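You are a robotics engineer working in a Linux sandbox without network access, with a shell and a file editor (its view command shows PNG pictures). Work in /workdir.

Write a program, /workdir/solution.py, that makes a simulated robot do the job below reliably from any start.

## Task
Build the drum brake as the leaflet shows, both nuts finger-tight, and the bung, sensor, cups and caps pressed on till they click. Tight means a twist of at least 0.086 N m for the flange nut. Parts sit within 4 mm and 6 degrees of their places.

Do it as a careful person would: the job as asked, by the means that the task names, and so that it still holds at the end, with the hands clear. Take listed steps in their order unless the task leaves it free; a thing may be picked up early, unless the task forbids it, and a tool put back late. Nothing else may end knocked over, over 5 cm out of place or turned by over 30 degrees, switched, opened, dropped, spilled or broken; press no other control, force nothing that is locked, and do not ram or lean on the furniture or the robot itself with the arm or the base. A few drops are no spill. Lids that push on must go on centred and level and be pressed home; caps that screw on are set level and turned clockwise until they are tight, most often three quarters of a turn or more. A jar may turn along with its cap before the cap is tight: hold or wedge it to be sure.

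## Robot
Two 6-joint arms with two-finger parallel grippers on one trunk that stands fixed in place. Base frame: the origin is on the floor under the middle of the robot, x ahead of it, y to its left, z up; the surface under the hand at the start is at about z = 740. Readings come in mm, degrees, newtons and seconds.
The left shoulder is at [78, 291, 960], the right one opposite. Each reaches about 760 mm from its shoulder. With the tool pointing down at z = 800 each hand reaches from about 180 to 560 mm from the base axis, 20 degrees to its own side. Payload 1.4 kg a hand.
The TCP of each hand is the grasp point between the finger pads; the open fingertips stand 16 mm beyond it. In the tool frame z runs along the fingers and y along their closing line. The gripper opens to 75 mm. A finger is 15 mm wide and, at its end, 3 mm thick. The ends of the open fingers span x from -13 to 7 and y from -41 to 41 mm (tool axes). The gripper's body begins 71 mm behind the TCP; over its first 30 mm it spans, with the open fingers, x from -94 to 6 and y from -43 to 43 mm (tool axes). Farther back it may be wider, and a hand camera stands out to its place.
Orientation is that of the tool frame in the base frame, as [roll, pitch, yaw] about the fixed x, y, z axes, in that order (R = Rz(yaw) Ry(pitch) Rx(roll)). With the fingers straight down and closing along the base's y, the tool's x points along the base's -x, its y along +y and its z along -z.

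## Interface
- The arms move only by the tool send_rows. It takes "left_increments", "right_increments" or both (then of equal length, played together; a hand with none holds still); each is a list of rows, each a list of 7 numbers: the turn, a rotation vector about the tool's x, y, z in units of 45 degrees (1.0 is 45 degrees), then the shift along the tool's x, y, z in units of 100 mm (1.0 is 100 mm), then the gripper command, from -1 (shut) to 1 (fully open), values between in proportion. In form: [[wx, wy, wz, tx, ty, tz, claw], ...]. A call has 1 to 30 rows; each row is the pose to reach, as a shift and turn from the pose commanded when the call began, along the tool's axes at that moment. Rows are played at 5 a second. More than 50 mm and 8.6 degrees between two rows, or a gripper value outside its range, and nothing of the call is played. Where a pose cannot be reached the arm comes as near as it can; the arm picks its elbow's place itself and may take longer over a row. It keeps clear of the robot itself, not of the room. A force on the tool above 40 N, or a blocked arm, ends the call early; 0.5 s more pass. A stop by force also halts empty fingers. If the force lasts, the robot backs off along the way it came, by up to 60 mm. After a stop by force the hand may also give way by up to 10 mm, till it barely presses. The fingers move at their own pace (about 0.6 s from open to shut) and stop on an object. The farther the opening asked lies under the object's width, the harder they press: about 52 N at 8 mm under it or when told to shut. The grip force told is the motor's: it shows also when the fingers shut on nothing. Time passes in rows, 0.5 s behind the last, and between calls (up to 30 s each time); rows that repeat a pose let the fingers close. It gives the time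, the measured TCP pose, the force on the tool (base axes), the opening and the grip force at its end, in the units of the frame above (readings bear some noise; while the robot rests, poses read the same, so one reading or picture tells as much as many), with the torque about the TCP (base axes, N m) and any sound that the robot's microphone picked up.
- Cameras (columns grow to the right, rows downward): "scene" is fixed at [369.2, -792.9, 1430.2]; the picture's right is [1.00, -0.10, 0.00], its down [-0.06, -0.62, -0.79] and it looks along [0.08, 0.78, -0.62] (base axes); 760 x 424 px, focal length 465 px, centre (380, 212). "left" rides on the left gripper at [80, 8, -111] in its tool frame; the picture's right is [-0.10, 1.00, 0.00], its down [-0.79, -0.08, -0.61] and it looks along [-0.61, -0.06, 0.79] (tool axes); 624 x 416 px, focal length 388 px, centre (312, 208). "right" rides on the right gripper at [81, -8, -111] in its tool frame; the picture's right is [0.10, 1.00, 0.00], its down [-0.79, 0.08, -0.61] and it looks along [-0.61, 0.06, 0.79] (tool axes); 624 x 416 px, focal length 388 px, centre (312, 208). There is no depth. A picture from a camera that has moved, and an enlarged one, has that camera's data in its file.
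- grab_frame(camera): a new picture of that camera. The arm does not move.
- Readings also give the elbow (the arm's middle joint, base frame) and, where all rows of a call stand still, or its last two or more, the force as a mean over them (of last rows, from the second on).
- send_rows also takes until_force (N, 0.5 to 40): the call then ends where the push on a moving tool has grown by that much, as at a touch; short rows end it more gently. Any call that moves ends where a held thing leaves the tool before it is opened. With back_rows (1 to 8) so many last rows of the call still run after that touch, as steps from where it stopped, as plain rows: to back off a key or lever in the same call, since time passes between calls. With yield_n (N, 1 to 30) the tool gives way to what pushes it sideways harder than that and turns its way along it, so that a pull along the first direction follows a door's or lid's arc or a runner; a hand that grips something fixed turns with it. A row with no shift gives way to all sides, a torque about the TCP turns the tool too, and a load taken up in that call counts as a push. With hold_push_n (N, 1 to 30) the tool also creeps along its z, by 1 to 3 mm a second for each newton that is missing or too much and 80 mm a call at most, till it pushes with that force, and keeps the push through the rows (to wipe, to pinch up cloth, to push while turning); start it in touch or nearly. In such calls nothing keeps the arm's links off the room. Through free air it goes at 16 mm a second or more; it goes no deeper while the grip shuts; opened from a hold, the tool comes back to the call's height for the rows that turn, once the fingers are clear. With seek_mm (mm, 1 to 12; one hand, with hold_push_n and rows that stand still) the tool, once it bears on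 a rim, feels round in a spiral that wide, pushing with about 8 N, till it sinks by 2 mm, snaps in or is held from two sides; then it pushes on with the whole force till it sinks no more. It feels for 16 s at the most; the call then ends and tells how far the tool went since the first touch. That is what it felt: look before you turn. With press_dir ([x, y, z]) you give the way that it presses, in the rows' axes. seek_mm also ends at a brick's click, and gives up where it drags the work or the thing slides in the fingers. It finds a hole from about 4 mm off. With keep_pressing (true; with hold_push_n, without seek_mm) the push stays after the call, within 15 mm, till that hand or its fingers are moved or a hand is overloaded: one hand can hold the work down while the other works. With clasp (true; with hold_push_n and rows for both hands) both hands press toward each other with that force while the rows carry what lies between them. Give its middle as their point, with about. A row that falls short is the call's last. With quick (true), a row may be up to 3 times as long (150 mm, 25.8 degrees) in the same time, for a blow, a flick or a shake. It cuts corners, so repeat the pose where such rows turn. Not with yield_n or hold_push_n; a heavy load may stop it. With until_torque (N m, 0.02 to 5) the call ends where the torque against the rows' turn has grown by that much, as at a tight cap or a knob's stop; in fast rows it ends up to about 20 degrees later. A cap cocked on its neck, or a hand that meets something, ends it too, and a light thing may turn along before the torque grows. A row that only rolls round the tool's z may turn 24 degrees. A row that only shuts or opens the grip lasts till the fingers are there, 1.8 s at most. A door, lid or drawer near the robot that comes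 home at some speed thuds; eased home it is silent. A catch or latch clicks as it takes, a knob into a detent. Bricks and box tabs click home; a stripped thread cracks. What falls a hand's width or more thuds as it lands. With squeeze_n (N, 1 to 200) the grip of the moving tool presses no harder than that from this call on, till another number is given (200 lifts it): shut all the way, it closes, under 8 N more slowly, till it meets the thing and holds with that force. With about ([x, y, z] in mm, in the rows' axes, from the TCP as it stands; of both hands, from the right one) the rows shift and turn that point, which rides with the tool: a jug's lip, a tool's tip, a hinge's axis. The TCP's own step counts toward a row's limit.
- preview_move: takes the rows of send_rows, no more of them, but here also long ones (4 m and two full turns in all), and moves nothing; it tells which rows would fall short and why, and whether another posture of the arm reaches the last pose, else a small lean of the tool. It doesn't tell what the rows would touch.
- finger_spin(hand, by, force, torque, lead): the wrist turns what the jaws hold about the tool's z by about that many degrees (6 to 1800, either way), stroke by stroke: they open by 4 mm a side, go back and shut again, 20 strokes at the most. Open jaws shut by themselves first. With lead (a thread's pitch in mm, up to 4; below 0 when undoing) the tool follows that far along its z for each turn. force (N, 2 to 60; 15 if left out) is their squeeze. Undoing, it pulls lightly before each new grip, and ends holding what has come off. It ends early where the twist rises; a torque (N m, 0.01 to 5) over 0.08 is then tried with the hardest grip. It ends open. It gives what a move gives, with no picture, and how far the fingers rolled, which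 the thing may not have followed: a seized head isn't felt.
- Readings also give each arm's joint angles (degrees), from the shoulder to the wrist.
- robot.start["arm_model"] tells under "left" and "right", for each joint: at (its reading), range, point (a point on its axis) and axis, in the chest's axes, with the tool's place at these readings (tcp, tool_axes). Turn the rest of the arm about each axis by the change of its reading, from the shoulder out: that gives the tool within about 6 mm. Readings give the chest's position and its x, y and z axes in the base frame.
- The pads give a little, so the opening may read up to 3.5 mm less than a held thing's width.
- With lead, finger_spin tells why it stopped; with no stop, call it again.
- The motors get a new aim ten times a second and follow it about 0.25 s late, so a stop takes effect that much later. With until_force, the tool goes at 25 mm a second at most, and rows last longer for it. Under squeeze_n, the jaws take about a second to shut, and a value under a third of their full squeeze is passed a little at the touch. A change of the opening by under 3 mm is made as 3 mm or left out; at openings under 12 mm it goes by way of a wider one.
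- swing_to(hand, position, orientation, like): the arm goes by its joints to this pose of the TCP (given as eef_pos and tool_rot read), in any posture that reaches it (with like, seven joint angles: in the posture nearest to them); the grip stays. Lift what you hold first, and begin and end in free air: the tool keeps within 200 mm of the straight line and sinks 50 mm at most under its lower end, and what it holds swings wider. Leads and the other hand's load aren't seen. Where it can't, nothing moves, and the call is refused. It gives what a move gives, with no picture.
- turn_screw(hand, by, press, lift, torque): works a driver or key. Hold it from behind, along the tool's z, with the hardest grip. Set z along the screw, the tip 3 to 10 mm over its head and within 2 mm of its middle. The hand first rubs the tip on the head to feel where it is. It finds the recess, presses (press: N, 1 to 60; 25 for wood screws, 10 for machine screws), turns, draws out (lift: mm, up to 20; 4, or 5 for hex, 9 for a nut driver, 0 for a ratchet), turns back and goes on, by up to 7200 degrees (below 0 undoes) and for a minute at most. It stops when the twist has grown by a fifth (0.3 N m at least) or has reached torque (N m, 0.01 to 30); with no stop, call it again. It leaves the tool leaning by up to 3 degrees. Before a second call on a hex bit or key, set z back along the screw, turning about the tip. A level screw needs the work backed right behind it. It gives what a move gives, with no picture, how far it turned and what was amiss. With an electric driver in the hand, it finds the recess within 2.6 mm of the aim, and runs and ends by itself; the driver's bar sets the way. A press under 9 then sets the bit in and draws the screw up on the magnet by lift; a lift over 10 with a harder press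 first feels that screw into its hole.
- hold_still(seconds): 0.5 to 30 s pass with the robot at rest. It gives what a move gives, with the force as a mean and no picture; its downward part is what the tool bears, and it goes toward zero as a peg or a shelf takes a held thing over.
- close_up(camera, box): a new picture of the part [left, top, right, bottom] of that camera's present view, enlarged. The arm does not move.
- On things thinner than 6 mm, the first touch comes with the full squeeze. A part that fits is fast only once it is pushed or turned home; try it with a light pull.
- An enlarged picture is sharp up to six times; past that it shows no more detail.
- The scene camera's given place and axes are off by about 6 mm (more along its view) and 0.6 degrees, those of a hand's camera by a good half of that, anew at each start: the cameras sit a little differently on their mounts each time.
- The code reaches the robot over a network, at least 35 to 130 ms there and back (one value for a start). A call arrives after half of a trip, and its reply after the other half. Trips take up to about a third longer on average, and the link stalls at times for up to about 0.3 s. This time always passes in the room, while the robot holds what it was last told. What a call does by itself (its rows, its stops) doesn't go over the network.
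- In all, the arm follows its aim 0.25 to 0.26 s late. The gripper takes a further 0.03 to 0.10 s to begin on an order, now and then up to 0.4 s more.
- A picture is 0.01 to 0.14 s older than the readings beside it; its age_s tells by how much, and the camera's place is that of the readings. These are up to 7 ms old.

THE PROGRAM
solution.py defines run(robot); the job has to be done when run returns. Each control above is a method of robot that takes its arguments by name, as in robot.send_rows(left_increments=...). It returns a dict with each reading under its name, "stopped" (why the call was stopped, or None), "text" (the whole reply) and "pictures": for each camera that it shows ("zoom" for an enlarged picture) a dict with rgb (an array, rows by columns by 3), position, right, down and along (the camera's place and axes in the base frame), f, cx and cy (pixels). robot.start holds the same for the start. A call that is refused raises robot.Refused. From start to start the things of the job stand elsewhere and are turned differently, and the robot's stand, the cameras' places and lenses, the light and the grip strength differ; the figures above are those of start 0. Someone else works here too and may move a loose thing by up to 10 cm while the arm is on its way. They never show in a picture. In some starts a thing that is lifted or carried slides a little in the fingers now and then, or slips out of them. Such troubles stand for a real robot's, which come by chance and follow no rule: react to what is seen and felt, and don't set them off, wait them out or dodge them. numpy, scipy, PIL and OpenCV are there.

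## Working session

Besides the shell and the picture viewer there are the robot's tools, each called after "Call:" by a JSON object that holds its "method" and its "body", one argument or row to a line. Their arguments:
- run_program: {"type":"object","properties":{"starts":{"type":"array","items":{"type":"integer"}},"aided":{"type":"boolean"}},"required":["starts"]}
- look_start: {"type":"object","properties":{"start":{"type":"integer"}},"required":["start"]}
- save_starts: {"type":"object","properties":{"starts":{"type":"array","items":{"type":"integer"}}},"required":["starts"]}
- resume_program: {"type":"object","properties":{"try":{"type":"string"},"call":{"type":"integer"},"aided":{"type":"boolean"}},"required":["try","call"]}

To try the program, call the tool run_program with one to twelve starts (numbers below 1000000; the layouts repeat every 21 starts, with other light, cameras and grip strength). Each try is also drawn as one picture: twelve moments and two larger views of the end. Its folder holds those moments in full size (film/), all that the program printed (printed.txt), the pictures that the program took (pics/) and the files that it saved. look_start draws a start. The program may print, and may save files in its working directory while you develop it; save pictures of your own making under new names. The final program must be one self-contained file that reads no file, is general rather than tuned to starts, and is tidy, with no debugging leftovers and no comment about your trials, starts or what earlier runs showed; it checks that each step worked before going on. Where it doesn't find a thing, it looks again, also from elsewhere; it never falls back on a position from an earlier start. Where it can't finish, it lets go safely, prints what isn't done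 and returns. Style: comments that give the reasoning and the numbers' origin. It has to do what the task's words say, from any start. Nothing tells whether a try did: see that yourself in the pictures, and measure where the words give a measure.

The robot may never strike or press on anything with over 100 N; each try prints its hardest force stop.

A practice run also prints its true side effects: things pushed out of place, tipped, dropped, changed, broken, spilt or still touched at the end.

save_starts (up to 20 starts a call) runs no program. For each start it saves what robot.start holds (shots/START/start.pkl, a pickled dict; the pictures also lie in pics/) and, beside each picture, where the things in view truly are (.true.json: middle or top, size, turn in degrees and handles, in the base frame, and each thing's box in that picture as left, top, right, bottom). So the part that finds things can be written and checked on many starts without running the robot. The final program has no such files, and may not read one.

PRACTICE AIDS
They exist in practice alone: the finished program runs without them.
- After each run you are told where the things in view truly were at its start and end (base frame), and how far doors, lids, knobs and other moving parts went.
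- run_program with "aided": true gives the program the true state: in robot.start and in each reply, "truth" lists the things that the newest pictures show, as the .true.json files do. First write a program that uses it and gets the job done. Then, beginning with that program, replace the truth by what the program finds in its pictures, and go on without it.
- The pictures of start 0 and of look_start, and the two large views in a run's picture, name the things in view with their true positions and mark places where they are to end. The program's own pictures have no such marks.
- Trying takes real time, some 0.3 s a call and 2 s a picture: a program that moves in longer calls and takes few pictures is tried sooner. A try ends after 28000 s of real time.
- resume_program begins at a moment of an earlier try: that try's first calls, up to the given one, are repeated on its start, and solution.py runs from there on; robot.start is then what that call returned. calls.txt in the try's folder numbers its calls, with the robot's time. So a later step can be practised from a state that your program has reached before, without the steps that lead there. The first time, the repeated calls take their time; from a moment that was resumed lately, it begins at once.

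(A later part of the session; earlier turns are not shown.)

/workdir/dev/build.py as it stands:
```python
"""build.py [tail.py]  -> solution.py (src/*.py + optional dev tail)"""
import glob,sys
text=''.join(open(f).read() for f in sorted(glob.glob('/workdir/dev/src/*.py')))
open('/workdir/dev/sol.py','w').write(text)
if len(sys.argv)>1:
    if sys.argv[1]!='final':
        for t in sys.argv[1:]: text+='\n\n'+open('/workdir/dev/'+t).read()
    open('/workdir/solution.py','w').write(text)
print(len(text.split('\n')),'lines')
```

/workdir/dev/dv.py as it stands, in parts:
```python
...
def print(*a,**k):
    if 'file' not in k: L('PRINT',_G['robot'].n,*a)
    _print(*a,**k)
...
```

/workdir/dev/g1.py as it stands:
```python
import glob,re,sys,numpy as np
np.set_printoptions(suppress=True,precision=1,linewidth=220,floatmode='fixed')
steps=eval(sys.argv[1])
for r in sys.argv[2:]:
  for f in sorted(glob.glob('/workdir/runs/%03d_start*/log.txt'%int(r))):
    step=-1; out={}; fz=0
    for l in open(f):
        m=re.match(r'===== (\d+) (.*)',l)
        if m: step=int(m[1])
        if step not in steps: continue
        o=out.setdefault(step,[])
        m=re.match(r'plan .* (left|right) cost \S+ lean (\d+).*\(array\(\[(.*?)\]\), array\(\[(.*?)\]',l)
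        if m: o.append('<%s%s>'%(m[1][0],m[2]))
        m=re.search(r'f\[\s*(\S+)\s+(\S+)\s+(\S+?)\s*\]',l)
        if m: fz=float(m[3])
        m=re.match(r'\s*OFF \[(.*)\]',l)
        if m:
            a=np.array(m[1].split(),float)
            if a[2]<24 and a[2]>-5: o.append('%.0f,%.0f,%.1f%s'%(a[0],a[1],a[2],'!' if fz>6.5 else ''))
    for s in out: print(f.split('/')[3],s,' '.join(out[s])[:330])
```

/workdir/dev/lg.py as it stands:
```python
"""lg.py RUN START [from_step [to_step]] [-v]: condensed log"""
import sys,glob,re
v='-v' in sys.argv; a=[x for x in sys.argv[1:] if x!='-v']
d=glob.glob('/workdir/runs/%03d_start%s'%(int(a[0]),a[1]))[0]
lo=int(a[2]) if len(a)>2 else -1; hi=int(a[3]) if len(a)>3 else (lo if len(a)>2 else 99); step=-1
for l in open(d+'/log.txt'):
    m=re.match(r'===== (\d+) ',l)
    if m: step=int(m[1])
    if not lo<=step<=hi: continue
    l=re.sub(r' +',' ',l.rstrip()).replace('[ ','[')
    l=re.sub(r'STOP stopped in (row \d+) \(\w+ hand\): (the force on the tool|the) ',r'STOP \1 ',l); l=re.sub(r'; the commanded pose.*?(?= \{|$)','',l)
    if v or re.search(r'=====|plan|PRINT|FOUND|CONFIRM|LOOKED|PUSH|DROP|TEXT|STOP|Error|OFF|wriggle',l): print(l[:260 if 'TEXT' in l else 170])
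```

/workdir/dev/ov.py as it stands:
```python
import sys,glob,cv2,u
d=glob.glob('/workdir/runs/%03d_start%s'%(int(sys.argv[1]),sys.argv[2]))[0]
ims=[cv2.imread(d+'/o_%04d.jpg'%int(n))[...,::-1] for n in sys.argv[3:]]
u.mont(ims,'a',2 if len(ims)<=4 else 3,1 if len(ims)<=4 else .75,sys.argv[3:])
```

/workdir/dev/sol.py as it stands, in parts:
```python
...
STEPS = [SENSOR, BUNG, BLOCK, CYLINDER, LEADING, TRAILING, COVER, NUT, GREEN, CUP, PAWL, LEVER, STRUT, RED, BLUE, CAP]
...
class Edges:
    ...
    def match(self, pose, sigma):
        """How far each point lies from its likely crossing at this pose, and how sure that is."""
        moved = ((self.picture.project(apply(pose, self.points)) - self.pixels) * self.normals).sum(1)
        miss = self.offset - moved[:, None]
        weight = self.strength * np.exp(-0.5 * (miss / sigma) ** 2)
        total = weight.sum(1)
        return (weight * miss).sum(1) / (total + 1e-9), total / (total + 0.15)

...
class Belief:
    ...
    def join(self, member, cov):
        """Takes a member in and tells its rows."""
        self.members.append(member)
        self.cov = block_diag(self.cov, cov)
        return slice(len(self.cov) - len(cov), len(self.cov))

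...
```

```bash
cd /workdir/dev; sed -i "s/'%.0f,%.0f,%.1f%s'/'%.1f,%.1f,%.1f%s'/; s/a\[2\]<24/a[2]<float(__import__('os').environ.get('H',24))/" g1.py; H=8 python3 g1.py "(3,)" 35 36 41 44 | cut -c1-250; python3 ov.py 44 35 149 160 224 254
```

```text
035_start1 3 <l20> -0.1,-0.1,1.2 -0.1,-0.3,-0.8 -0.0,-0.3,-0.8 0.2,-0.1,-0.6
035_start13 3 <l23> 0.7,0.0,1.0 0.6,-0.1,-0.9 0.6,-0.1,-0.9 0.7,-0.1,-0.5
035_start14 3 <l27> 1.4,4.1,6.9 4.3,-0.7,4.7 0.3,0.2,0.6 0.9,-0.1,1.3 0.9,-0.1,1.3 0.9,0.1,-0.5
035_start16 3 <l23> 4.8,-0.5,5.0 -0.1,0.3,-0.0 -0.1,0.1,-0.7 -0.1,0.1,-0.8 0.3,0.3,-0.5
035_start18 3 <l23> 0.2,0.5,-0.4 -0.0,0.2,-1.1 -0.0,0.2,-1.0 -0.1,0.2,-0.5
035_start19 3 <l23> -0.5,0.1,1.5 -0.1,-0.4,-0.5 -0.1,-0.5,-0.5 0.5,-0.4,-0.7
035_start2 3 <l23> -2.5,2.6,5.2 4.8,-0.8,5.0 -0.1,0.2,-0.7 0.0,-0.1,-0.8 0.1,-0.1,-0.8 0.3,-0.1,-0.5
035_start3 3 <l27> 0.8,-0.6,1.2 -0.0,-0.1,-1.4 -0.1,-0.1,-1.4 0.2,0.0,-0.6
036_start27 3 <l23> 3.3,-1.7,4.9 -0.3,-0.2,2.2 0.4,0.1,-0.7 0.4,0.1,-0.6 0.6,0.3,-0.5
036_start28 3 <l23> 0.0,-0.2,0.9 0.1,-0.2,-1.0 0.1,-0.2,-0.9 0.3,-0.2,-0.6
036_start29 3 <l23> <l23> <l25> 1.3,-0.5,2.2 1.5,-0.6,2.1 1.8,-0.7,2.1 1.6,-0.6,2.2 1.6,-0.6,2.2 1.3,-0.4,1.1
036_start32 3 <l23> -0.8,1.0,4.1 1.4,-1.1,5.5 0.3,0.3,0.4 0.5,0.0,0.7 0.5,0.0,0.9 0.7,0.1,-0.4
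036_start33 3 <l0> <l17> -2.8,-1.6,6.1 0.3,-2.7,5.4 -2.7,0.4,5.9 -0.5,0.3,-0.2 -0.3,-0.3,-0.4 -0.3,-0.3,-0.4 0.2,-0.3,-0.5
036_start36 3 <l23> 0.5,-0.3,1.6 0.7,-0.6,-0.7 0.7,-0.6,-0.8 0.8,-0.5,-0.6
036_start37 3 <l23> 0.9,4.0,6.4 0.1,-0.1,0.4 0.0,0.1,-1.1 0.0,0.1,-1.1 0.4,0.1,-0.7
041_start22 3 <l23> <l21> 2.7,0.1,3.6 2.9,0.0,3.3 2.8,0.0,3.6 2.9,0.0,3.5 -0.6,0.8,2.0 -0.6,0.3,-0.5 -0.6,0.3,-0.5 -0.6,0.0,-0.7
041_start29 3 <l23> 3.5,0.2,4.1 -1.2,-0.2,2.3 -0.4,-0.3,-0.4 -0.4,-0.2,-0.4 0.4,-0.3,-0.4
041_start33 3 <l28> 2.4,-2.1,3.1 2.8,-2.2,2.6 4.6,-2.0,3.1 <l25> 2.5,-1.3,3.8 2.9,-1.8,2.8! -0.9,-1.0,-1.0 -0.9,-1.1,-0.9 -0.1,-0.2,-0.9
041_start35 3 <l23> 2.6,0.2,3.4 3.0,-0.3,3.7! 3.1,-0.2,3.5 2.6,-0.2,3.4 1.9,-0.1,3.5 2.1,-0.2,3.3 1.9,-0.1,3.5 2.0,-0.2,3.4 2.5,-0.2,3.7 2.7,-0.2,3.2 0.8,-0.1,3.3! 0.9,-0.3,3.4 2.6,-2.8,6.4 -1.6,0.6,0.8 -1.0,-0.0,-0.1 -1.0,-0.1,0.1 -0.0,-0.3,-0.4
041_start37 3 <l23> 3.1,-0.2,4.0 3.1,-0.1,3.9 3.1,-0.1,3.8! 2.5,-0.2,3.9 4.0,-0.3,4.0 1.9,-0.2,3.6 2.0,-0.5,3.1! 1.8,-0.3,3.4! -0.9,-0.3,0.4 -0.9,-0.3,-0.2 -0.9,-0.3,-0.1 -0.9,-0.4,-0.3
044_start21 3 <l25> 3.1,0.4,4.5 -0.3,-0.3,1.1 -0.1,-0.2,-0.6 -0.1,-0.2,-0.6 0.2,-0.1,-0.4
044_start33 3 <l28> 2.1,-0.9,6.4 -0.8,-2.3,3.9 -0.3,-1.4,-1.7 -0.3,-1.3,-1.6 -0.0,-0.4,-0.9
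044_start35 3 <l25> 2.6,-0.1,3.9 2.7,-0.5,4.1 2.8,-0.3,3.8 2.8,-0.3,3.7! 2.0,-0.4,3.8 2.3,-0.5,3.5 2.3,-0.3,3.7 1.7,-0.4,3.8 2.2,-0.4,3.7 2.3,-0.5,4.0 2.4,-0.3,3.7 2.4,-0.3,3.8! 2.1,-0.3,3.7 2.2,-0.7,3.8 2.4,-0.5,3.9! 2.5,-0.3,3.6! 2.2,-0.4,3.7 2.4,-
044_start38 3 <l23> -0.2,0.3,-0.4 -0.2,-0.1,-0.4 -0.2,-0.1,-0.4 0.4,-0.2,-0.5
044_start39 3 <l23> 4.4,-0.6,4.3 -0.1,-0.1,3.7 0.6,-0.0,-0.9 0.6,-0.1,-0.8 1.0,-0.3,-0.7
044_start40 3 <l23> 2.2,-0.2,4.1 -0.1,-0.4,4.2 -0.6,0.4,1.8 0.1,-0.1,-0.6 0.1,-0.1,-0.6 0.4,-0.3,-0.6
044_start44 3 <l21> 2.6,0.4,3.7 2.9,0.1,3.7 2.9,-0.0,3.4 2.9,0.0,3.5! -0.5,0.2,2.2 -0.5,-0.0,-0.5 -0.5,0.0,-0.5 0.0,-0.1,-0.5
044_start45 3 <l25> -0.2,-0.6,0.1 -0.2,-0.5,-1.2 -0.2,-0.5,-1.2 -0.0,0.0,-1.2
044_start48 3 <l25> 0.5,-0.2,3.0 0.7,-0.5,2.9! 0.5,-0.4,3.2 -1.1,0.1,0.6 -1.2,-0.2,1.6 -1.2,-0.2,1.8 <l23> <l25> 1.6,-0.2,3.5 1.8,-0.3,3.5 1.9,-0.3,3.5! 1.2,-0.3,3.5! 1.6,-0.4,3.7 2.1,-0.5,3.5 2.3,-0.3,3.5 2.4,-0.3,3.5 1.1,-0.3,3.6 3.6,-0.6,3.7 3.3,-
044_start49 3 <l23> -1.7,2.7,6.4 1.9,0.5,3.7 3.1,-0.2,3.4 -0.9,0.4,-0.3 -1.0,0.4,-0.3 -0.0,-0.1,-0.5
```

View /workdir/v/a.png

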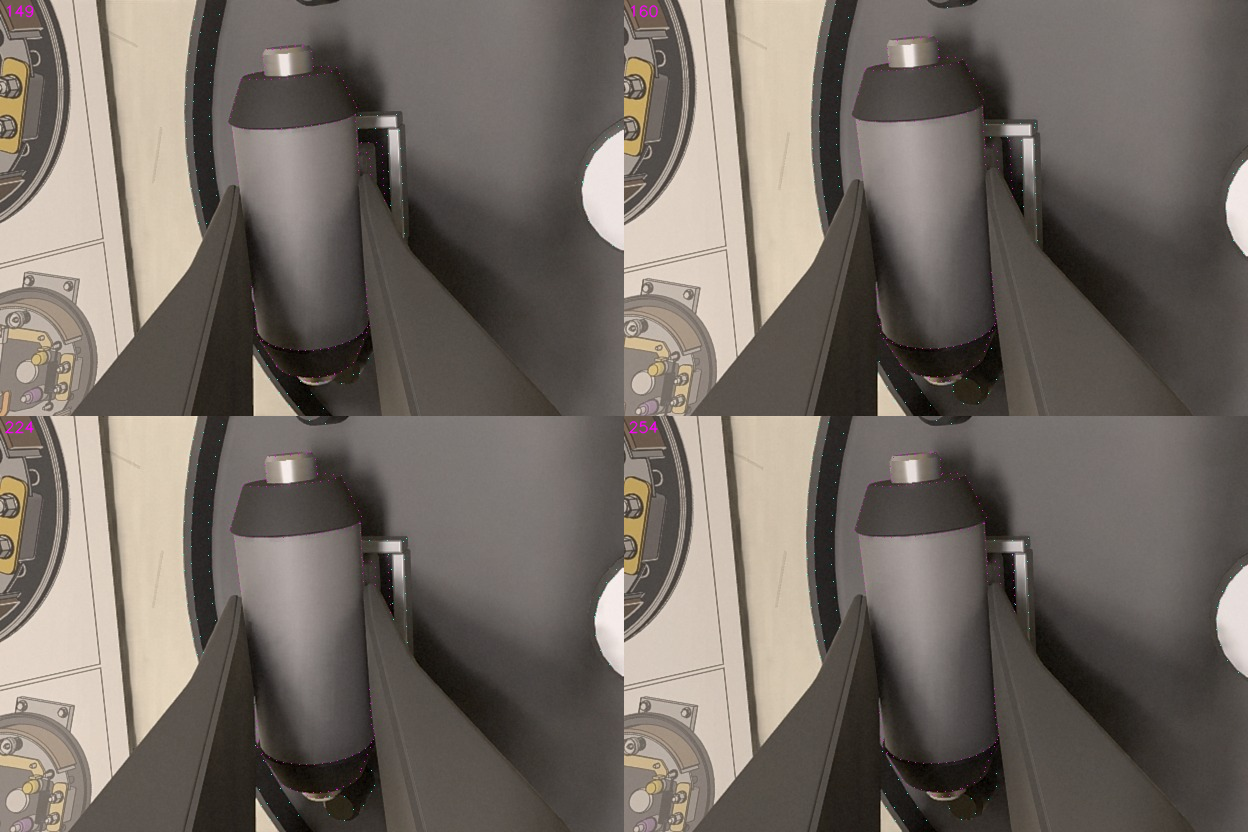

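```bash
cd /workdir/dev; python3 build.py >/dev/null; cat > g2.py <<'E'
import glob,re,sys,numpy as np
from sol import STEPS
ALL=[k for k in STEPS for s in k.seats]
D={}
for r in sys.argv[1:]:
  for f in sorted(glob.glob('/workdir/runs/%03d_start*/log.txt'%int(r))):
    step=-1; last=None; w=False
    for l in open(f):
        m=re.match(r'===== (\d+) (.*)',l)
        if m: step=int(m[1]); last=None; first=True
        if ' wriggle ' in l: w=True
        m=re.match(r'\s*OFF \[(.*)\]',l)
        if m and step>=0:
            a=np.array(m[1].split(),float); t=ALL[step].travel-(1.5 if step==3 else 0)
            if w and last is not None and last[2]>t-1 and first:
                D.setdefault(step,[]).append((a[2]>t-2,*a[:3])); first=False
            last=a; w=False
for s in sorted(D):
    a=np.array(D[s]); c=a[:,0]>0
    print(s,ALL[s].name[:8].ljust(8),'n',len(a),'caught',c.sum(),' '.join('%.1f,%.1f'%tuple(x[1:3]) for x in a[c])[:170])
E
python3 g2.py 41 44; python3 g2.py 35 36
```

```text
0 sensor   n 16 caught 3 -2.2,-0.2 -1.9,-1.1 -2.0,-1.7
1 bung     n 15 caught 14 1.3,1.1 1.8,0.3 0.6,-0.1 -0.3,3.1 0.3,-0.2 -0.1,1.7 -0.4,2.8 0.4,-0.3 0.6,-0.2 0.3,-0.1 0.5,-0.4 -0.2,0.1 0.8,-0.4 3.3,0.0
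2 anchor b n 15 caught 2 -0.4,1.6 1.3,1.9
3 wheel cy n 15 caught 13 2.7,0.1 3.5,0.2 2.4,-2.1 2.6,0.2 3.1,-0.2 3.1,0.4 -0.8,-2.3 2.6,-0.1 4.4,-0.6 2.2,-0.2 2.6,0.4 0.5,-0.2 1.9,0.5
4 leading  n 14 caught 7 -0.8,1.5 1.1,1.2 -0.8,1.7 -0.9,1.6 0.4,2.0 0.2,1.9 2.5,0.1
5 trailing n 14 caught 6 2.0,0.0 1.9,-1.1 3.5,-1.2 3.0,-1.0 1.5,-1.0 1.4,-1.2
6 cover pl n 14 caught 4 1.9,-0.4 2.6,-0.8 -1.1,1.2 1.1,1.1
7 flange n n 14 caught 3 -3.4,0.8 -0.7,0.5 -0.5,-0.8
8 flange n n 14 caught 1 -0.7,-0.2
9 hold-dow n 14 caught 0 
10 hold-dow n 14 caught 0 
11 spring c n 14 caught 0 
12 spring c n 14 caught 3 0.6,-0.9 -0.9,-1.6 0.1,1.4
13 pawl     n 13 caught 5 1.3,-1.3 1.5,-1.2 2.0,-2.5 1.5,0.7 2.1,-1.3
14 handbrak n 13 caught 8 3.5,2.0 4.0,-1.9 1.7,3.5 2.1,-0.9 2.8,1.2 1.7,1.4 2.8,-1.0 0.7,2.0
15 strut    n 13 caught 2 2.8,-1.6 3.8,-1.8
16 red spri n 13 caught 2 4.5,0.0 1.2,-2.8
17 blue spr n 13 caught 2 4.1,0.5 2.5,-1.3
18 pivot ca n 13 caught 5 0.4,-0.9 0.6,-0.4 0.9,-1.0 0.5,-1.9 -1.5,-0.0
19 pivot ca n 12 caught 4 1.8,-1.1 1.2,-0.4 3.9,-1.4 0.2,-0.5
0 sensor   n 15 caught 4 -1.2,-2.1 -1.5,0.3 0.2,-0.4 1.9,-2.8
1 bung     n 15 caught 14 2.6,1.5 0.2,-0.0 0.6,-0.4 0.6,-0.5 0.2,-0.0 0.6,-0.4 0.6,-0.2 0.5,-0.2 0.4,-0.3 0.9,-0.5 0.9,-0.6 0.8,-0.5 1.2,-0.8 0.9,1.9
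2 anchor b n 15 caught 3 -0.6,1.5 0.4,2.6 1.7,0.6
3 wheel cy n 15 caught 6 4.3,-0.7 4.8,-0.5 4.8,-0.8 3.3,-1.7 1.4,-1.1 0.3,-2.7
4 leading  n 14 caught 3 0.6,1.9 0.1,2.6 0.8,0.3
5 trailing n 15 caught 5 1.8,-1.3 1.9,-1.3 2.3,-1.2 1.9,-2.1 2.2,0.6
6 cover pl n 15 caught 5 -0.2,0.8 1.0,1.8 3.1,-0.2 1.5,1.4 2.3,0.1
7 flange n n 15 caught 0 
8 flange n n 15 caught 1 1.8,-2.5
9 hold-dow n 15 caught 0 
10 hold-dow n 15 caught 0 
11 spring c n 14 caught 3 2.2,-2.1 -1.6,0.2 -3.4,0.6
12 spring c n 14 caught 1 -1.6,-2.2
13 pawl     n 14 caught 6 -0.0,-2.2 3.2,-1.3 1.8,0.8 1.3,0.2 2.5,-1.9 1.6,0.5
14 handbrak n 14 caught 9 -0.4,-0.0 4.1,-1.3 3.1,1.7 5.3,-0.4 3.2,3.3 3.0,-0.2 -0.3,-0.4 5.8,-2.9 2.0,2.6
15 strut    n 14 caught 1 1.5,0.8
16 red spri n 13 caught 4 3.4,-1.0 5.4,1.1 3.9,-1.1 1.5,-0.7
17 blue spr n 13 caught 1 3.1,-1.2
18 pivot ca n 13 caught 4 0.1,-1.5 -0.7,-1.8 -1.1,-1.6 1.9,-2.0
19 pivot ca n 13 caught 3 0.2,-0.5 1.8,-0.2 1.0,0.3
```

```bash
cd /workdir/dev; python3 lg.py 044 35 3 3 -v | awk '/plan wheel cylinder \[411/{p=1} p' | head -32 | cut -c1-170; ls ../runs/044_start35/o_02[6-9]* | xargs -n1 basename | tr '\n' ' '; python3 ov.py 44 35 272 275 278 280
```

```text
plan wheel cylinder [411.2 163.7 739.8] 166 0 left cost 5.4 lean 23 w26 in 0 out 0 (array([19.0, -13.8, 84.4]), array([22.8, -4.5, 109.4])) (46, 46)
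265 travel l by [-3.6 4.9 9.4] miss [-0.8 1.1 1.2] 0.6 f[0.4 -0.6 0.7] w46.1
 see wheel cyli q0.72
267 glide l by [6.9 -8.0 -33.5] miss [0.4 2.6 -0.5] 0.3 f[-0.7 0.7 0.5] w46.1
 see wheel cyli q0.69
269 glide l by [0.0 -2.8 -22.7] miss [0.0 -1.2 0.1] 0.3 f[0.7 0.7 0.5] w46.1 {'until_force': 9.0}
270 send l [407.5 161.8 775.3] r86 tw0.02 f[-2.1 1.2 4.8] w25.2
271 glide l by [0.0 0.0 40.0] miss [-5.2 4.5 -7.6] 1.9 f[0.4 0.2 -3.4] w25.2 {'until_force': 20.0}
 see wheel cyli q0.73 moved [-0.2 -2.1 -0.7 1.0 -0.3 0.2]
PRINT 273 wheel cylinder: it has slipped out of the fingers
274 travel l by [-17.0 9.6 42.5] miss [0.4 -0.0 0.5] 0.5 f[-0.7 0.5 -0.7] w0.0
 see backing pl q0.76 moved [-0.5 0.9 -1.0 0.3 0.1 -0.1]
FOUND wheel cylinder [463.6 266.2 752.8] -20 106 score 0.44 rough
277 travel l by [49.8 129.2 -33.8] miss [-1.0 -1.1 -1.8] 0.5 f[1.5 0.5 -0.4] w0.0
 see backing pl q0.00
 see wheel cyli q0.71 moved [-2.0 -1.3 3.4 0.3 7.3 2.4]
 OFF [-129.8 221.8 -6.8 -136.6 31.9 89.3]
279 travel l by [-5.7 -67.3 3.4] miss [-1.1 0.7 -1.4] 0.3 f[0.9 0.2 -0.2] w0.0
 see backing pl q0.00
 see wheel cyli q0.62 moved [0.9 1.1 -0.0 -0.1 -2.0 -1.0]
 OFF [-129.1 221.9 -7.1 -134.9 30.3 91.1]
CONFIRM wheel cylinder True [463.2 264.6 754.3] -25 112
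LOOKED for wheel cylinder True calls 7 cpu 23
plan wheel cylinder [477.4 257.7 760.7] -25 112 NONE None
281 travel l by [136.6 -24.0 -43.9] miss [0.2 -1.9 1.9] 0.3 f[0.0 -0.1 0.4] w26.0
 see leading sh q0.80 moved [-2.1 1.5 0.5 -0.1 -0.1 0.2]
283 glide l by [4.1 0.1 -34.1] miss [-0.1 -0.3 0.5] 0.3 f[-1.4 0.0 1.2] w26.0
 see leading sh q0.75
285 glide l by [-0.3 -0.0 -19.1] miss [-0.5 0.1 -0.2] 0.0 f[-0.7 0.1 1.0] w26.0 {'until_force': 9.0}
286 send l [571.9 207.6 778.9] r-17 tw-0.02 f[0.1 0.4 2.2] w7.0
287 glide l by [1.5 7.9 2.0] miss [-0.3 -0.2 -0.6] 0.4 f[-3.4 1.0 -1.9] w7.0 {'until_force': 20.0}
288 glide l by [0.3 0.2 38.6] miss [-2.1 2.6 -5.9] 0.8 f[0.1 -0.4 -3.3] w7.0 {'until_force': 20.0}
o_0264.jpg o_0266.jpg o_0268.jpg o_0272.jpg o_0275.jpg o_0278.jpg o_0280.jpg o_0282.jpg o_0284.jpg o_0289.jpg o_0291.jpg o_0296.jpg o_0298.jpg Exception ignored on flushing sys.stdout:
BrokenPipeError: [Errno 32] Broken pipe
```

View /workdir/v/a.png

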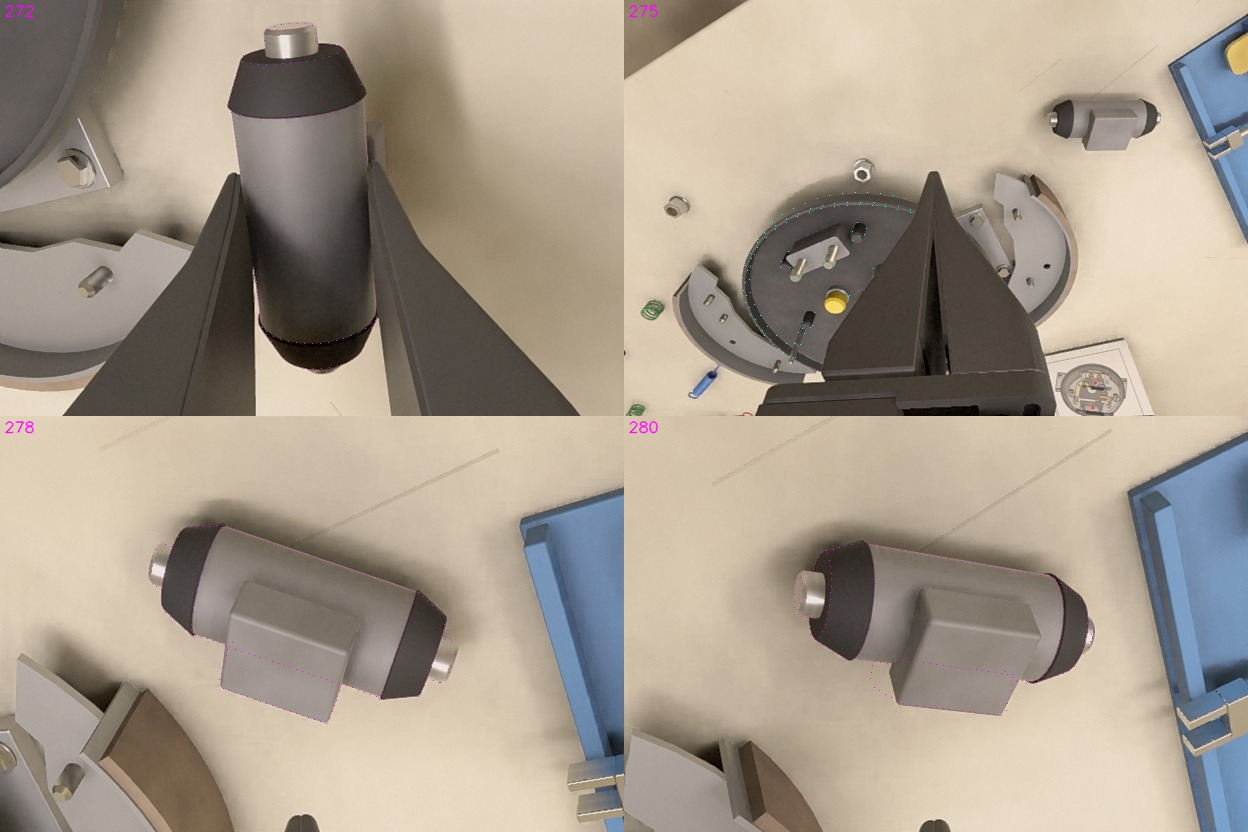

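```bash
cd /workdir/dev; python3 lg.py 044 40 19 19 -v 2>/dev/null| head -28 | cut -c1-170; ls ../runs/044_start40/o_09[7-8]* | xargs -n1 basename | tr '\n' ' '; python3 ov.py 44 40 978 980 983 988
```

```text
===== 19 pivot cap
plan pivot cap [433.0 -30.7 740.0] 0 0 left cost 8.8 lean 0 w14 in 0 out 8 (array([-0.0, -0.0, -103.3]), array([-0.0, -0.0, -0.0])) (34, 34) RELAY [360.0 0.0]
975 travel l by [-149.3 -126.7 -48.4] miss [5.4 -0.6 6.8] 1.2 f[0.5 -0.3 -0.5] w33.7
 see pivot cap q0.53 moved [-2.1 -2.7 0.1 -0.0 -0.0 -0.2]
977 glide l by [-7.6 -2.1 -40.6] miss [1.7 -0.9 1.8] 0.4 f[-0.8 0.3 0.5] w33.7
 see pivot cap q0.00
PRINT 978 pivot cap: it isn't where it was seen
979 travel l by [-36.9 42.4 124.3] miss [1.7 -1.7 3.5] 0.6 f[1.9 -1.2 0.3] w33.7
 see backing pl q0.77 moved [0.3 -1.2 0.5 -0.2 -0.0 -0.1]
FOUND pivot cap [432.9 -30.9 745.0] -0 0 score 0.38
981 travel l by [41.2 7.7 -41.1] miss [1.3 0.4 5.5] 0.6 f[-2.3 1.6 -0.7] w33.7
 see backing pl q0.59 moved [-1.0 -1.6 0.6 -0.2 0.2 -0.2]
 see pivot cap q0.68
 OFF [-150.4 -6.6 -51.7 0.2 -0.1 -0.0]
983 travel l by [-45.7 -49.1 -2.5] miss [2.3 0.4 3.0] 0.9 f[0.4 -1.8 -0.2] w33.7
 see backing pl q0.62 moved [1.1 2.1 0.8 0.2 0.0 0.0]
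 see pivot cap q0.68 moved [0.8 -0.7 0.4 -0.1 -0.1 -0.3]
 OFF [-150.0 -6.9 -51.5 0.2 -0.1 -0.4]
CONFIRM pivot cap True [433.0 -30.9 745.1] -1 0
LOOKED for pivot cap True calls 6 cpu 1
plan pivot cap [433.0 -30.9 740.1] -1 0 left cost 8.8 lean 0 w14 in 0 out 8 (array([0.0, 0.0, -103.9]), array([-0.0, -0.0, -0.0])) (34, 34) RELAY [360.0 0.0]
985 travel l by [37.3 3.0 -58.1] miss [2.5 -1.1 5.9] 0.8 f[-1.3 0.8 0.9] w33.7
 see pivot cap q0.55 moved [-1.6 -1.3 0.5 -0.2 0.1 -0.1]
987 glide l by [-4.0 0.1 -39.4] miss [0.6 -0.3 1.4] 0.3 f[0.2 0.9 1.0] w33.7
 see pivot cap q0.00
PRINT 988 pivot cap: it isn't where it was seen
989 travel l by [-36.0 41.6 124.5] miss [1.9 -1.4 2.6] 0.6 f[1.7 -2.1 0.9] w33.7
 see backing pl q0.78 moved [0.4 1.8 -0.3 0.2 0.0 0.2]
o_0970.jpg o_0973.jpg o_0976.jpg o_0978.jpg o_0980.jpg o_0982.jpg o_0984.jpg o_0986.jpg o_0988.jpg [ WARN:0@0.015] global loadsave.cpp:275 findDecoder imread_('/workdir/runs/044_start40/o_0983.jpg'): can't open/read file: check file path/integrity
Traceback (most recent call last):
  File "/workdir/dev/ov.py", line 3, in <module>
    ims=[cv2.imread(d+'/o_%04d.jpg'%int(n))[...,::-1] for n in sys.argv[3:]]
         ~~~~~~~~~~~~~~~~~~~~~~~~~~~~~~~~~~^^^^^^^^^^
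TypeError: 'NoneType' object is not subscriptable
```

View /workdir/v/a.png

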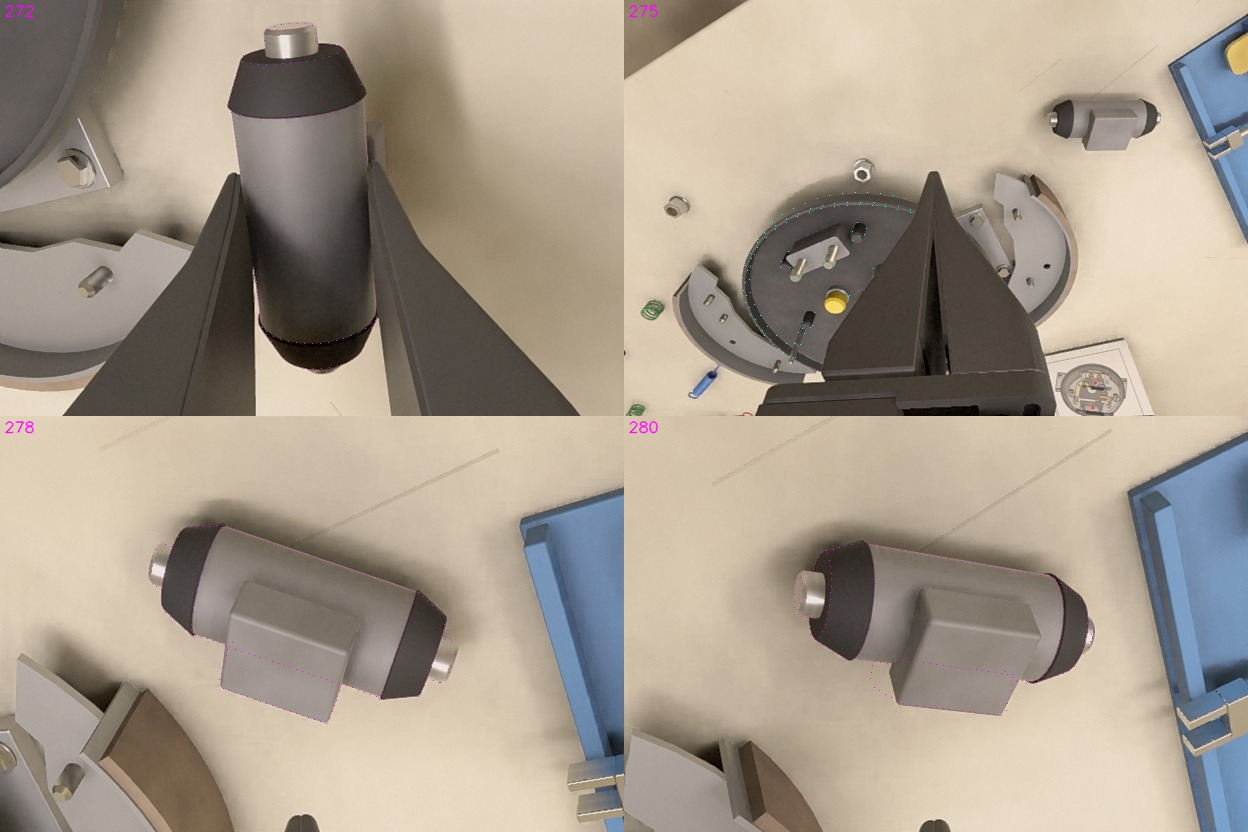

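```bash
cd /workdir/dev; python3 ov.py 44 40 976 978 980 988
```

```text
(no output)
```

View /workdir/v/a.png

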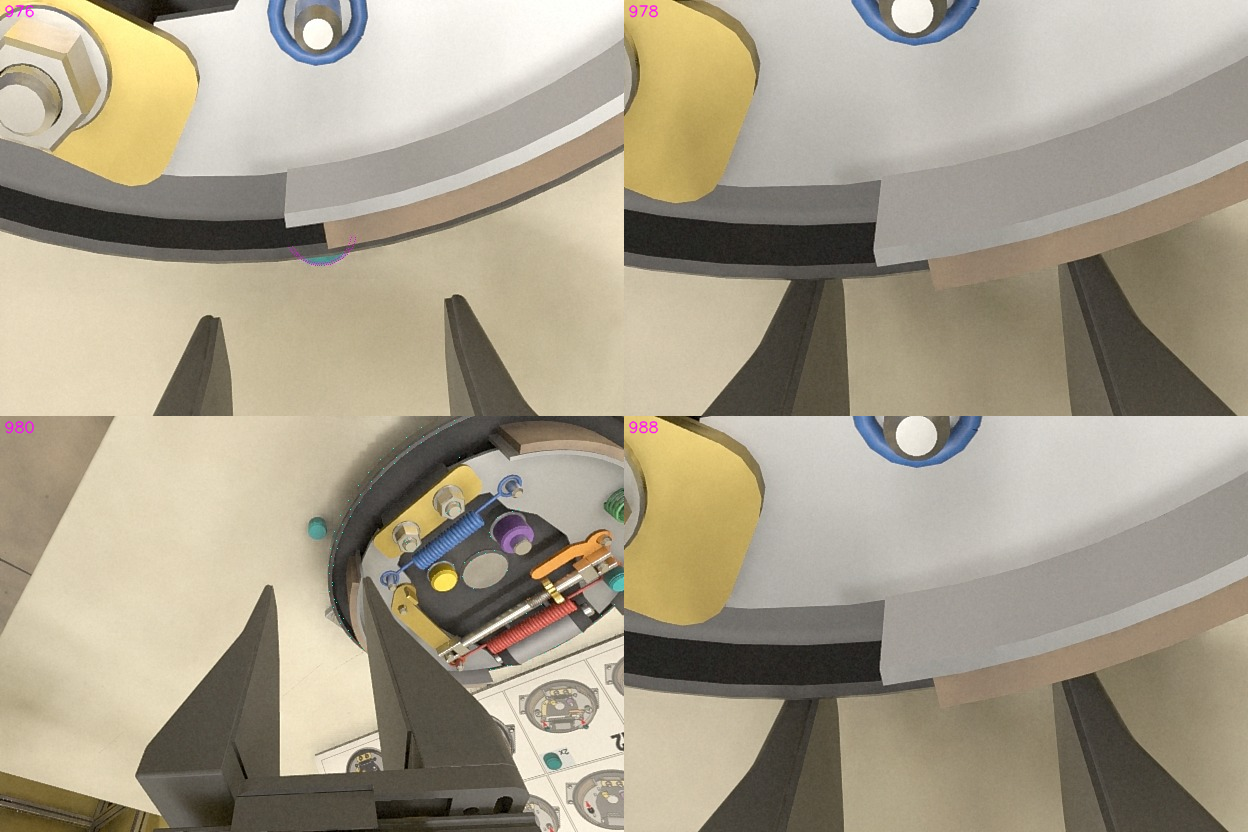

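```bash
cd /workdir/dev; python3 lg.py 044 40 13 13 2>/dev/null| cut -c1-150; ls ../runs/044_start40/o_0{72,7[6-9],8[0-1]}* | xargs -n1 basename | tr '\n' ' '
```

```text
===== 13 pawl
plan pawl [584.2 407.1 753.0] 65 0 left cost 1.3 lean 20 w6 in 0 out 0 (array([18.4, 8.1, 22.9]), array([19.8, -2.9, -7.7])) (26, 26)
 OFF [-0.9 -1.3 30.8 -0.1 -0.5 0.3]
 OFF [0.9 2.8 18.8 0.1 -0.8 0.3]
770 wriggle l by [-0.6 -2.7 -11.2] miss [-0.3 0.3 2.9] 0.2 f[-4.5 2.4 7.0] w4.6
 OFF [1.5 0.7 12.2 -2.7 -6.3 1.7]
 OFF [-5.5 2.0 17.7 -0.5 -0.2 0.3]
775 wriggle l by [4.8 -2.4 -10.2] miss [-3.8 2.0 3.6] 0.2 f[-4.8 1.6 3.9] w4.6
 OFF [-3.2 -0.0 11.7 -4.2 -5.9 0.9]
 OFF [-32.3 4.3 12.4 -3.0 -1.0 0.9]
PRINT 779 pawl: it has slid too far in the fingers
780 travel l by [48.9 307.2 -25.2] miss [-25.0 7.4 16.1] 3.2 f[0.7 -0.4 0.8] w4.6 TEXT heard: pop
 OFF [-10.0 323.0 3.9 3.4 -0.6 64.9]
783 glide l by [14.8 0.3 -11.0] miss [-14.4 -0.1 10.9] 0.2 f[-3.3 -0.3 -0.2] w4.6 STOP row 3 changed by as much as was asked {'until_force': 6}
plan pawl [563.7 407.3 753.2] 66 0 left cost 1.3 lean 20 w6 in 0 out 0 (array([18.3, 8.4, 23.6]), array([19.8, -2.9, -7.6])) (26, 26)
 OFF [1.4 0.4 33.4 -0.3 -0.2 0.4]
 OFF [0.0 0.9 16.8 -0.2 -0.2 0.5]
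799 wriggle l by [-0.1 -0.9 -9.3] miss [-0.8 -0.4 -1.4] 0.2 f[-4.2 1.9 0.7] w4.6
 OFF [-0.7 0.8 5.9 -0.3 -0.0 0.5]
802 wriggle l by [0.6 -0.9 -3.6] miss [-1.3 0.1 1.7] 0.2 f[-4.8 2.3 3.0] w4.6
 OFF [-0.4 0.4 1.0 -0.3 -0.0 0.4]
 OFF [-0.5 0.4 1.1 -0.4 0.0 0.4]
 OFF [-0.2 0.1 0.9 -0.6 0.0 0.4]
===== True [array([0.7, -0.0, 0.9, -0.6, 0.0, 0.4])]
o_0721.jpg o_0723.jpg o_0728.jpg o_0760.jpg o_0765.jpg o_0767.jpg o_0769.jpg o_0771.jpg o_0774.jpg o_0776.jpg o_0779.jpg o_0781.jpg o_0786.jpg o_0788.jpg o_0790.jpg o_0794.jpg o_0796.jpg o_0798.jpg o_0800.jpg o_0803.jpg o_0804.jpg o_0807.jpg o_0809.jpg o_0811.jpg o_0817.jpg o_0819.jpg 
```

```bash
cd /workdir/dev; python3 lg.py 044 40 13 13 -v 2>/dev/null| sed -n 14,48p | cut -c1-170; python3 ov.py 44 40 769 771 774 776 779 798; grep -l "pop" ../runs/0[3-4]*/log.txt; grep -h "heard" ../runs/0[34]*/log.txt | sed 's/.*heard//' | sort | uniq -c
```

```text
 see backing pl q0.67 moved [0.1 2.1 -1.1 0.2 0.2 0.2]
 see leading sh q0.80
 see pawl q0.70
 OFF [-0.9 -1.3 30.8 -0.1 -0.5 0.3]
768 glide l by [0.8 1.2 -14.3] miss [0.1 1.3 2.1] 0.3 f[-1.1 -0.1 -0.7] w4.6
 see backing pl q0.68 moved [-1.2 -1.5 0.3 -0.2 0.1 -0.1]
 see leading sh q0.83
 see pawl q0.71
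 OFF [0.9 2.8 18.8 0.1 -0.8 0.3]
770 wriggle l by [-0.6 -2.7 -11.2] miss [-0.3 0.3 2.9] 0.2 f[-4.5 2.4 7.0] w4.6
 see backing pl q0.68 moved [-0.9 -0.8 -1.5 -0.0 0.1 -0.1]
 see leading sh q0.77
 see pawl q0.76 moved [1.1 -0.4 0.4 -2.8 -6.2 1.5]
 OFF [1.5 0.7 12.2 -2.7 -6.3 1.7]
772 glide l by [1.2 -1.8 14.8] miss [-6.8 2.9 -5.9] 0.5 f[-3.5 0.9 -0.6] w4.6
773 glide l by [6.7 -2.8 -4.1] miss [-6.3 2.1 2.1] 0.0 f[-3.4 2.4 0.4] w4.6
 see backing pl q0.73 moved [-1.0 -0.1 0.8 -0.0 0.1 -0.1]
 see leading sh q0.80
 see pawl q0.75
 OFF [-5.5 2.0 17.7 -0.5 -0.2 0.3]
775 wriggle l by [4.8 -2.4 -10.2] miss [-3.8 2.0 3.6] 0.2 f[-4.8 1.6 3.9] w4.6
 see backing pl q0.77 moved [-0.1 1.0 -0.6 0.1 0.1 0.0]
 see leading sh q0.79
 see pawl q0.74 moved [1.2 -0.7 0.2 -3.7 -5.8 0.7]
 OFF [-3.2 -0.0 11.7 -4.2 -5.9 0.9]
777 glide l by [5.8 -1.8 15.1] miss [-27.4 7.4 -13.6] 2.1 f[3.1 -2.3 -1.1] w4.6
778 glide l by [27.4 -7.4 3.6] miss [-34.2 9.2 -5.1] 1.4 f[-3.8 -1.8 0.4] w4.6
 see backing pl q0.71 moved [-1.6 3.7 -2.3 0.5 0.5 0.2]
 see leading sh q0.80
 see pawl q0.65 moved [0.5 -0.5 -0.4 -1.0 -0.7 0.6]
 OFF [-32.3 4.3 12.4 -3.0 -1.0 0.9]
PRINT 779 pawl: it has slid too far in the fingers
780 travel l by [48.9 307.2 -25.2] miss [-25.0 7.4 16.1] 3.2 f[0.7 -0.4 0.8] w4.6 TEXT heard: pop
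 see backing pl q0.00
 see pawl q0.59
../runs/044_start40/log.txt
      1 : pop
    212 : snap
```

View /workdir/v/a.png

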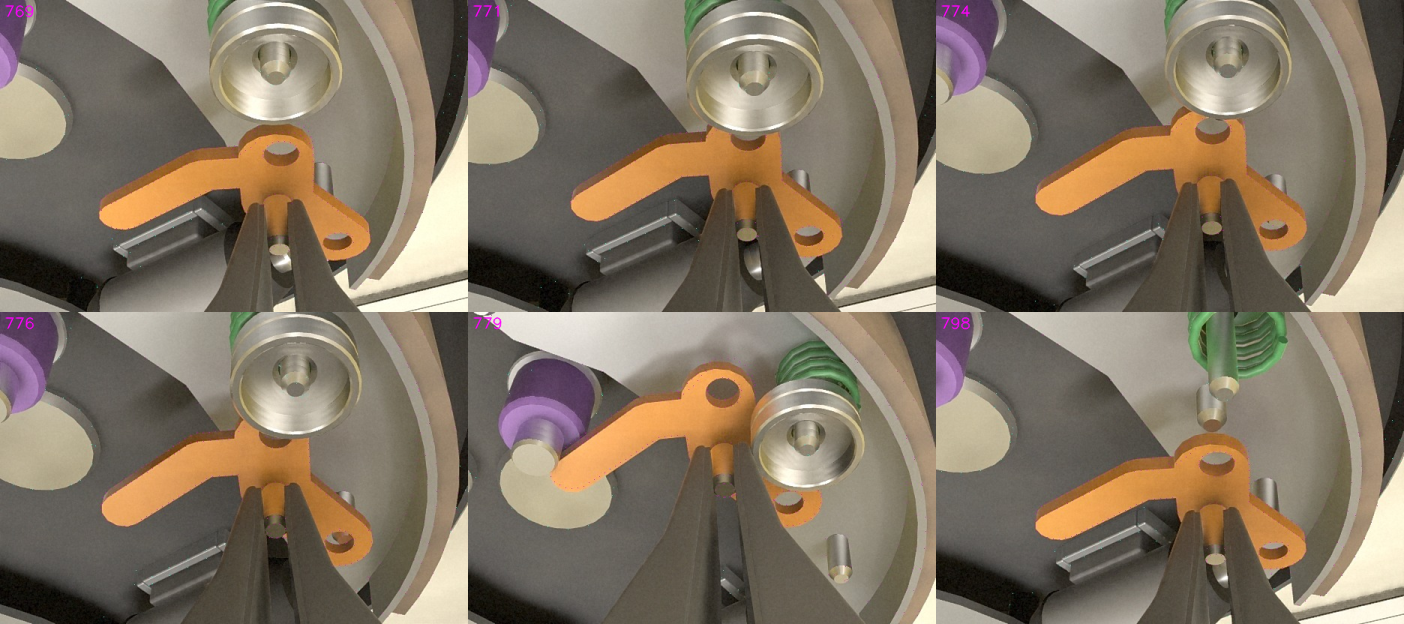

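```bash
cd /workdir/dev; python3 lg.py 044 48 11 12 -v 2>/dev/null| grep -B4 "PRINT" | cut -c1-260; python3 lg.py 044 21 0 0 -v 2>/dev/null| head -16 | cut -c1-190; python3 lg.py 044 48 3 3 2>/dev/null | sed -n 1,24p | cut -c1-150
```

```text
===== 12 spring cup
plan spring cup [384.9 -257.0 740.0] -0 0 right cost 3.4 lean 28 w21 in 0 out 0 (array([-27.0, -7.7, 14.6]), array([8.7, 26.7, -108.9])) (41.2, 41.2)
826 travel l by [-242.2 252.4 69.3] miss [0.4 -3.1 -1.3] 0.7 f[0.8 0.9 0.5] w32.9
828 travel r by [106.7 122.7 -126.7] miss [-9.7 -11.2 33.3] 4.4 f[2.6 0.9 -0.9] w40.7 STOP out of reach TEXT right hand out of reach, approached as far as the arm can: row 1 (row 1: joint 4 at its end (1 is at the shoulder); short by 24.0 mm and 0.0 degrees)
PRINT 828 spring cup: the hand didn't get there
plan spring cup [384.9 -257.0 740.0] -0 0 right cost 3.4 lean 28 w21 in 0 out 0 (array([-27.0, 7.7, -14.7]), array([8.7, 26.7, -108.9])) (41.2, 41.2)
830 travel r by [11.0 1.4 -33.3] miss [-13.0 -2.0 32.8] 29.0 f[2.9 0.0 -1.5] w40.7 STOP out of reach TEXT right hand out of reach, approached as far as the arm can: row 1 (row 1: joint 4 at its end (1 is at the shoulder); short by 24.0 mm and 0.0 degrees)
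PRINT 830 spring cup: the hand didn't get there
===== 0 sensor
plan sensor [404.2 36.3 740.0] -0 0 left cost 0.5 lean 16 w19 in 0 out 0 (array([12.7, 9.8, 36.9]), array([16.0, -0.7, -2.5])) (39, 39)
58 travel l by [-171.1 -328.5 -56.8] miss [-0.3 1.4 0.1] 0.2 f[0.1 0.2 0.1] w39.1
 see sensor q0.62 moved [8.3 -0.5 2.1 -0.1 -0.5 -0.7]
60 glide l by [14.0 -1.5 -31.3] miss [-1.0 -0.2 0.1] 0.6 f[-2.0 1.0 -0.4] w39.1
 see sensor q0.60 moved [-0.8 -1.4 1.1 -0.0 -0.3 -1.9]
62 glide l by [-0.1 -0.8 0.8] miss [1.3 0.5 -1.6] 0.2 f[1.4 -1.3 0.2] w39.1
63 glide l by [-1.4 -0.7 -22.8] miss [0.3 1.1 8.1] 0.3 f[0.0 -0.8 0.7] w39.1 STOP row 6 changed by as much as was asked {'until_force': 9.0}
64 send l [405.3 37.6 782.9] r30 tw-0.02 f[0.4 0.8 -1.0] w39.1
65 glide l by [-0.4 -1.0 -5.6] miss [0.3 0.4 3.7] 0.2 f[-1.5 -0.3 3.0] w39.1
66 glide l by [-0.3 -0.4 18.4] miss [2.0 -1.8 -3.6] 0.5 f[0.9 0.6 -0.8] w39.1
PRINT 66 sensor: something is in the fingers' way
67 travel l by [-26.6 27.4 103.3] miss [0.7 -2.8 2.6] 0.6 f[-1.7 0.4 -0.7] w39.1
 see backing pl q0.76 moved [-2.7 -1.7 -2.2 -0.3 0.5 -0.0]
FOUND sensor [409.4 38.3 757.0] 0 0 score 0.53
70 travel l by [28.2 18.9 -31.0] miss [-1.2 -0.5 0.9] 0.5 f[1.8 -1.2 0.2] w39.1
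===== 3 wheel cylinder
plan wheel cylinder [342.3 261.6 740.0] 1 0 left cost 3.2 lean 25 w26 in 0 out 0 (array([-24.3, 7.8, -69.6]), array([23.9, -8.9, 107.9])) (46, 46)
 OFF [-7.4 4.0 16.1 1.9 1.1 -0.4]
 OFF [-0.2 -0.7 10.9 -0.0 0.3 -0.1]
144 wriggle l by [0.2 0.7 -9.9] miss [0.6 -0.7 1.7] 0.2 f[-1.9 1.1 0.7] w25.2
 OFF [0.5 -0.2 3.0 -0.1 0.7 -0.0]
147 wriggle l by [-0.2 0.3 -3.8] miss [-1.0 -1.7 2.4] 0.8 f[-3.3 4.1 8.1] w25.2
 OFF [0.7 -0.5 2.9 -0.9 -0.1 -0.2]
 OFF [0.5 -0.4 3.2 -0.9 0.4 -0.2]
 OFF [-1.1 0.1 0.6 0.3 -1.1 -0.9]
 OFF [-1.2 -0.2 1.6 0.1 -1.3 -1.0]
 OFF [-1.2 -0.2 1.8 0.2 -1.4 -1.0]
CONFIRM wheel cylinder True [603.8 42.2 786.9] -1 1
plan wheel cylinder [604.2 42.3 769.9] -1 1 left cost 5.6 lean 23 w26 in 0 out 0 (array([23.9, -4.4, 107.9]), array([17.6, -15.4, 79.8])) (46, 46) REL
 OFF [-266.0 -37.4 -11.4 1.3 0.9 -44.2]
170 glide l by [0.4 -0.8 -15.1] miss [-0.2 -2.6 12.8] 1.3 f[0.1 -0.1 -1.2] w25.2 STOP row 3 changed by as much as was asked {'until_force': 6}
plan wheel cylinder [344.2 -7.4 740.0] -45 0 left cost 3.5 lean 25 w26 in 0 out 0 (array([16.5, -19.7, 78.1]), array([23.9, -8.9, 108.0])) (46, 46)
 OFF [-7.2 5.4 16.9 1.9 1.2 -0.2]
 OFF [0.1 0.6 8.6 0.6 0.1 -0.4]
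187 wriggle l by [-0.2 -0.3 -7.6] miss [0.8 -0.3 1.9] 0.5 f[-0.4 0.5 0.4] w25.2
 OFF [1.6 -0.2 3.5 -0.4 -0.3 0.2]
190 wriggle l by [-1.0 -0.0 -4.4] miss [0.8 -0.3 4.3] 0.6 f[-2.8 2.2 5.9] w25.2
 OFF [1.8 -0.3 3.5 -0.5 -0.4 -0.0]
193 wriggle l by [-1.7 0.1 -6.0] miss [1.4 -0.4 5.0] 0.5 f[0.2 2.4 6.7] w25.2
```

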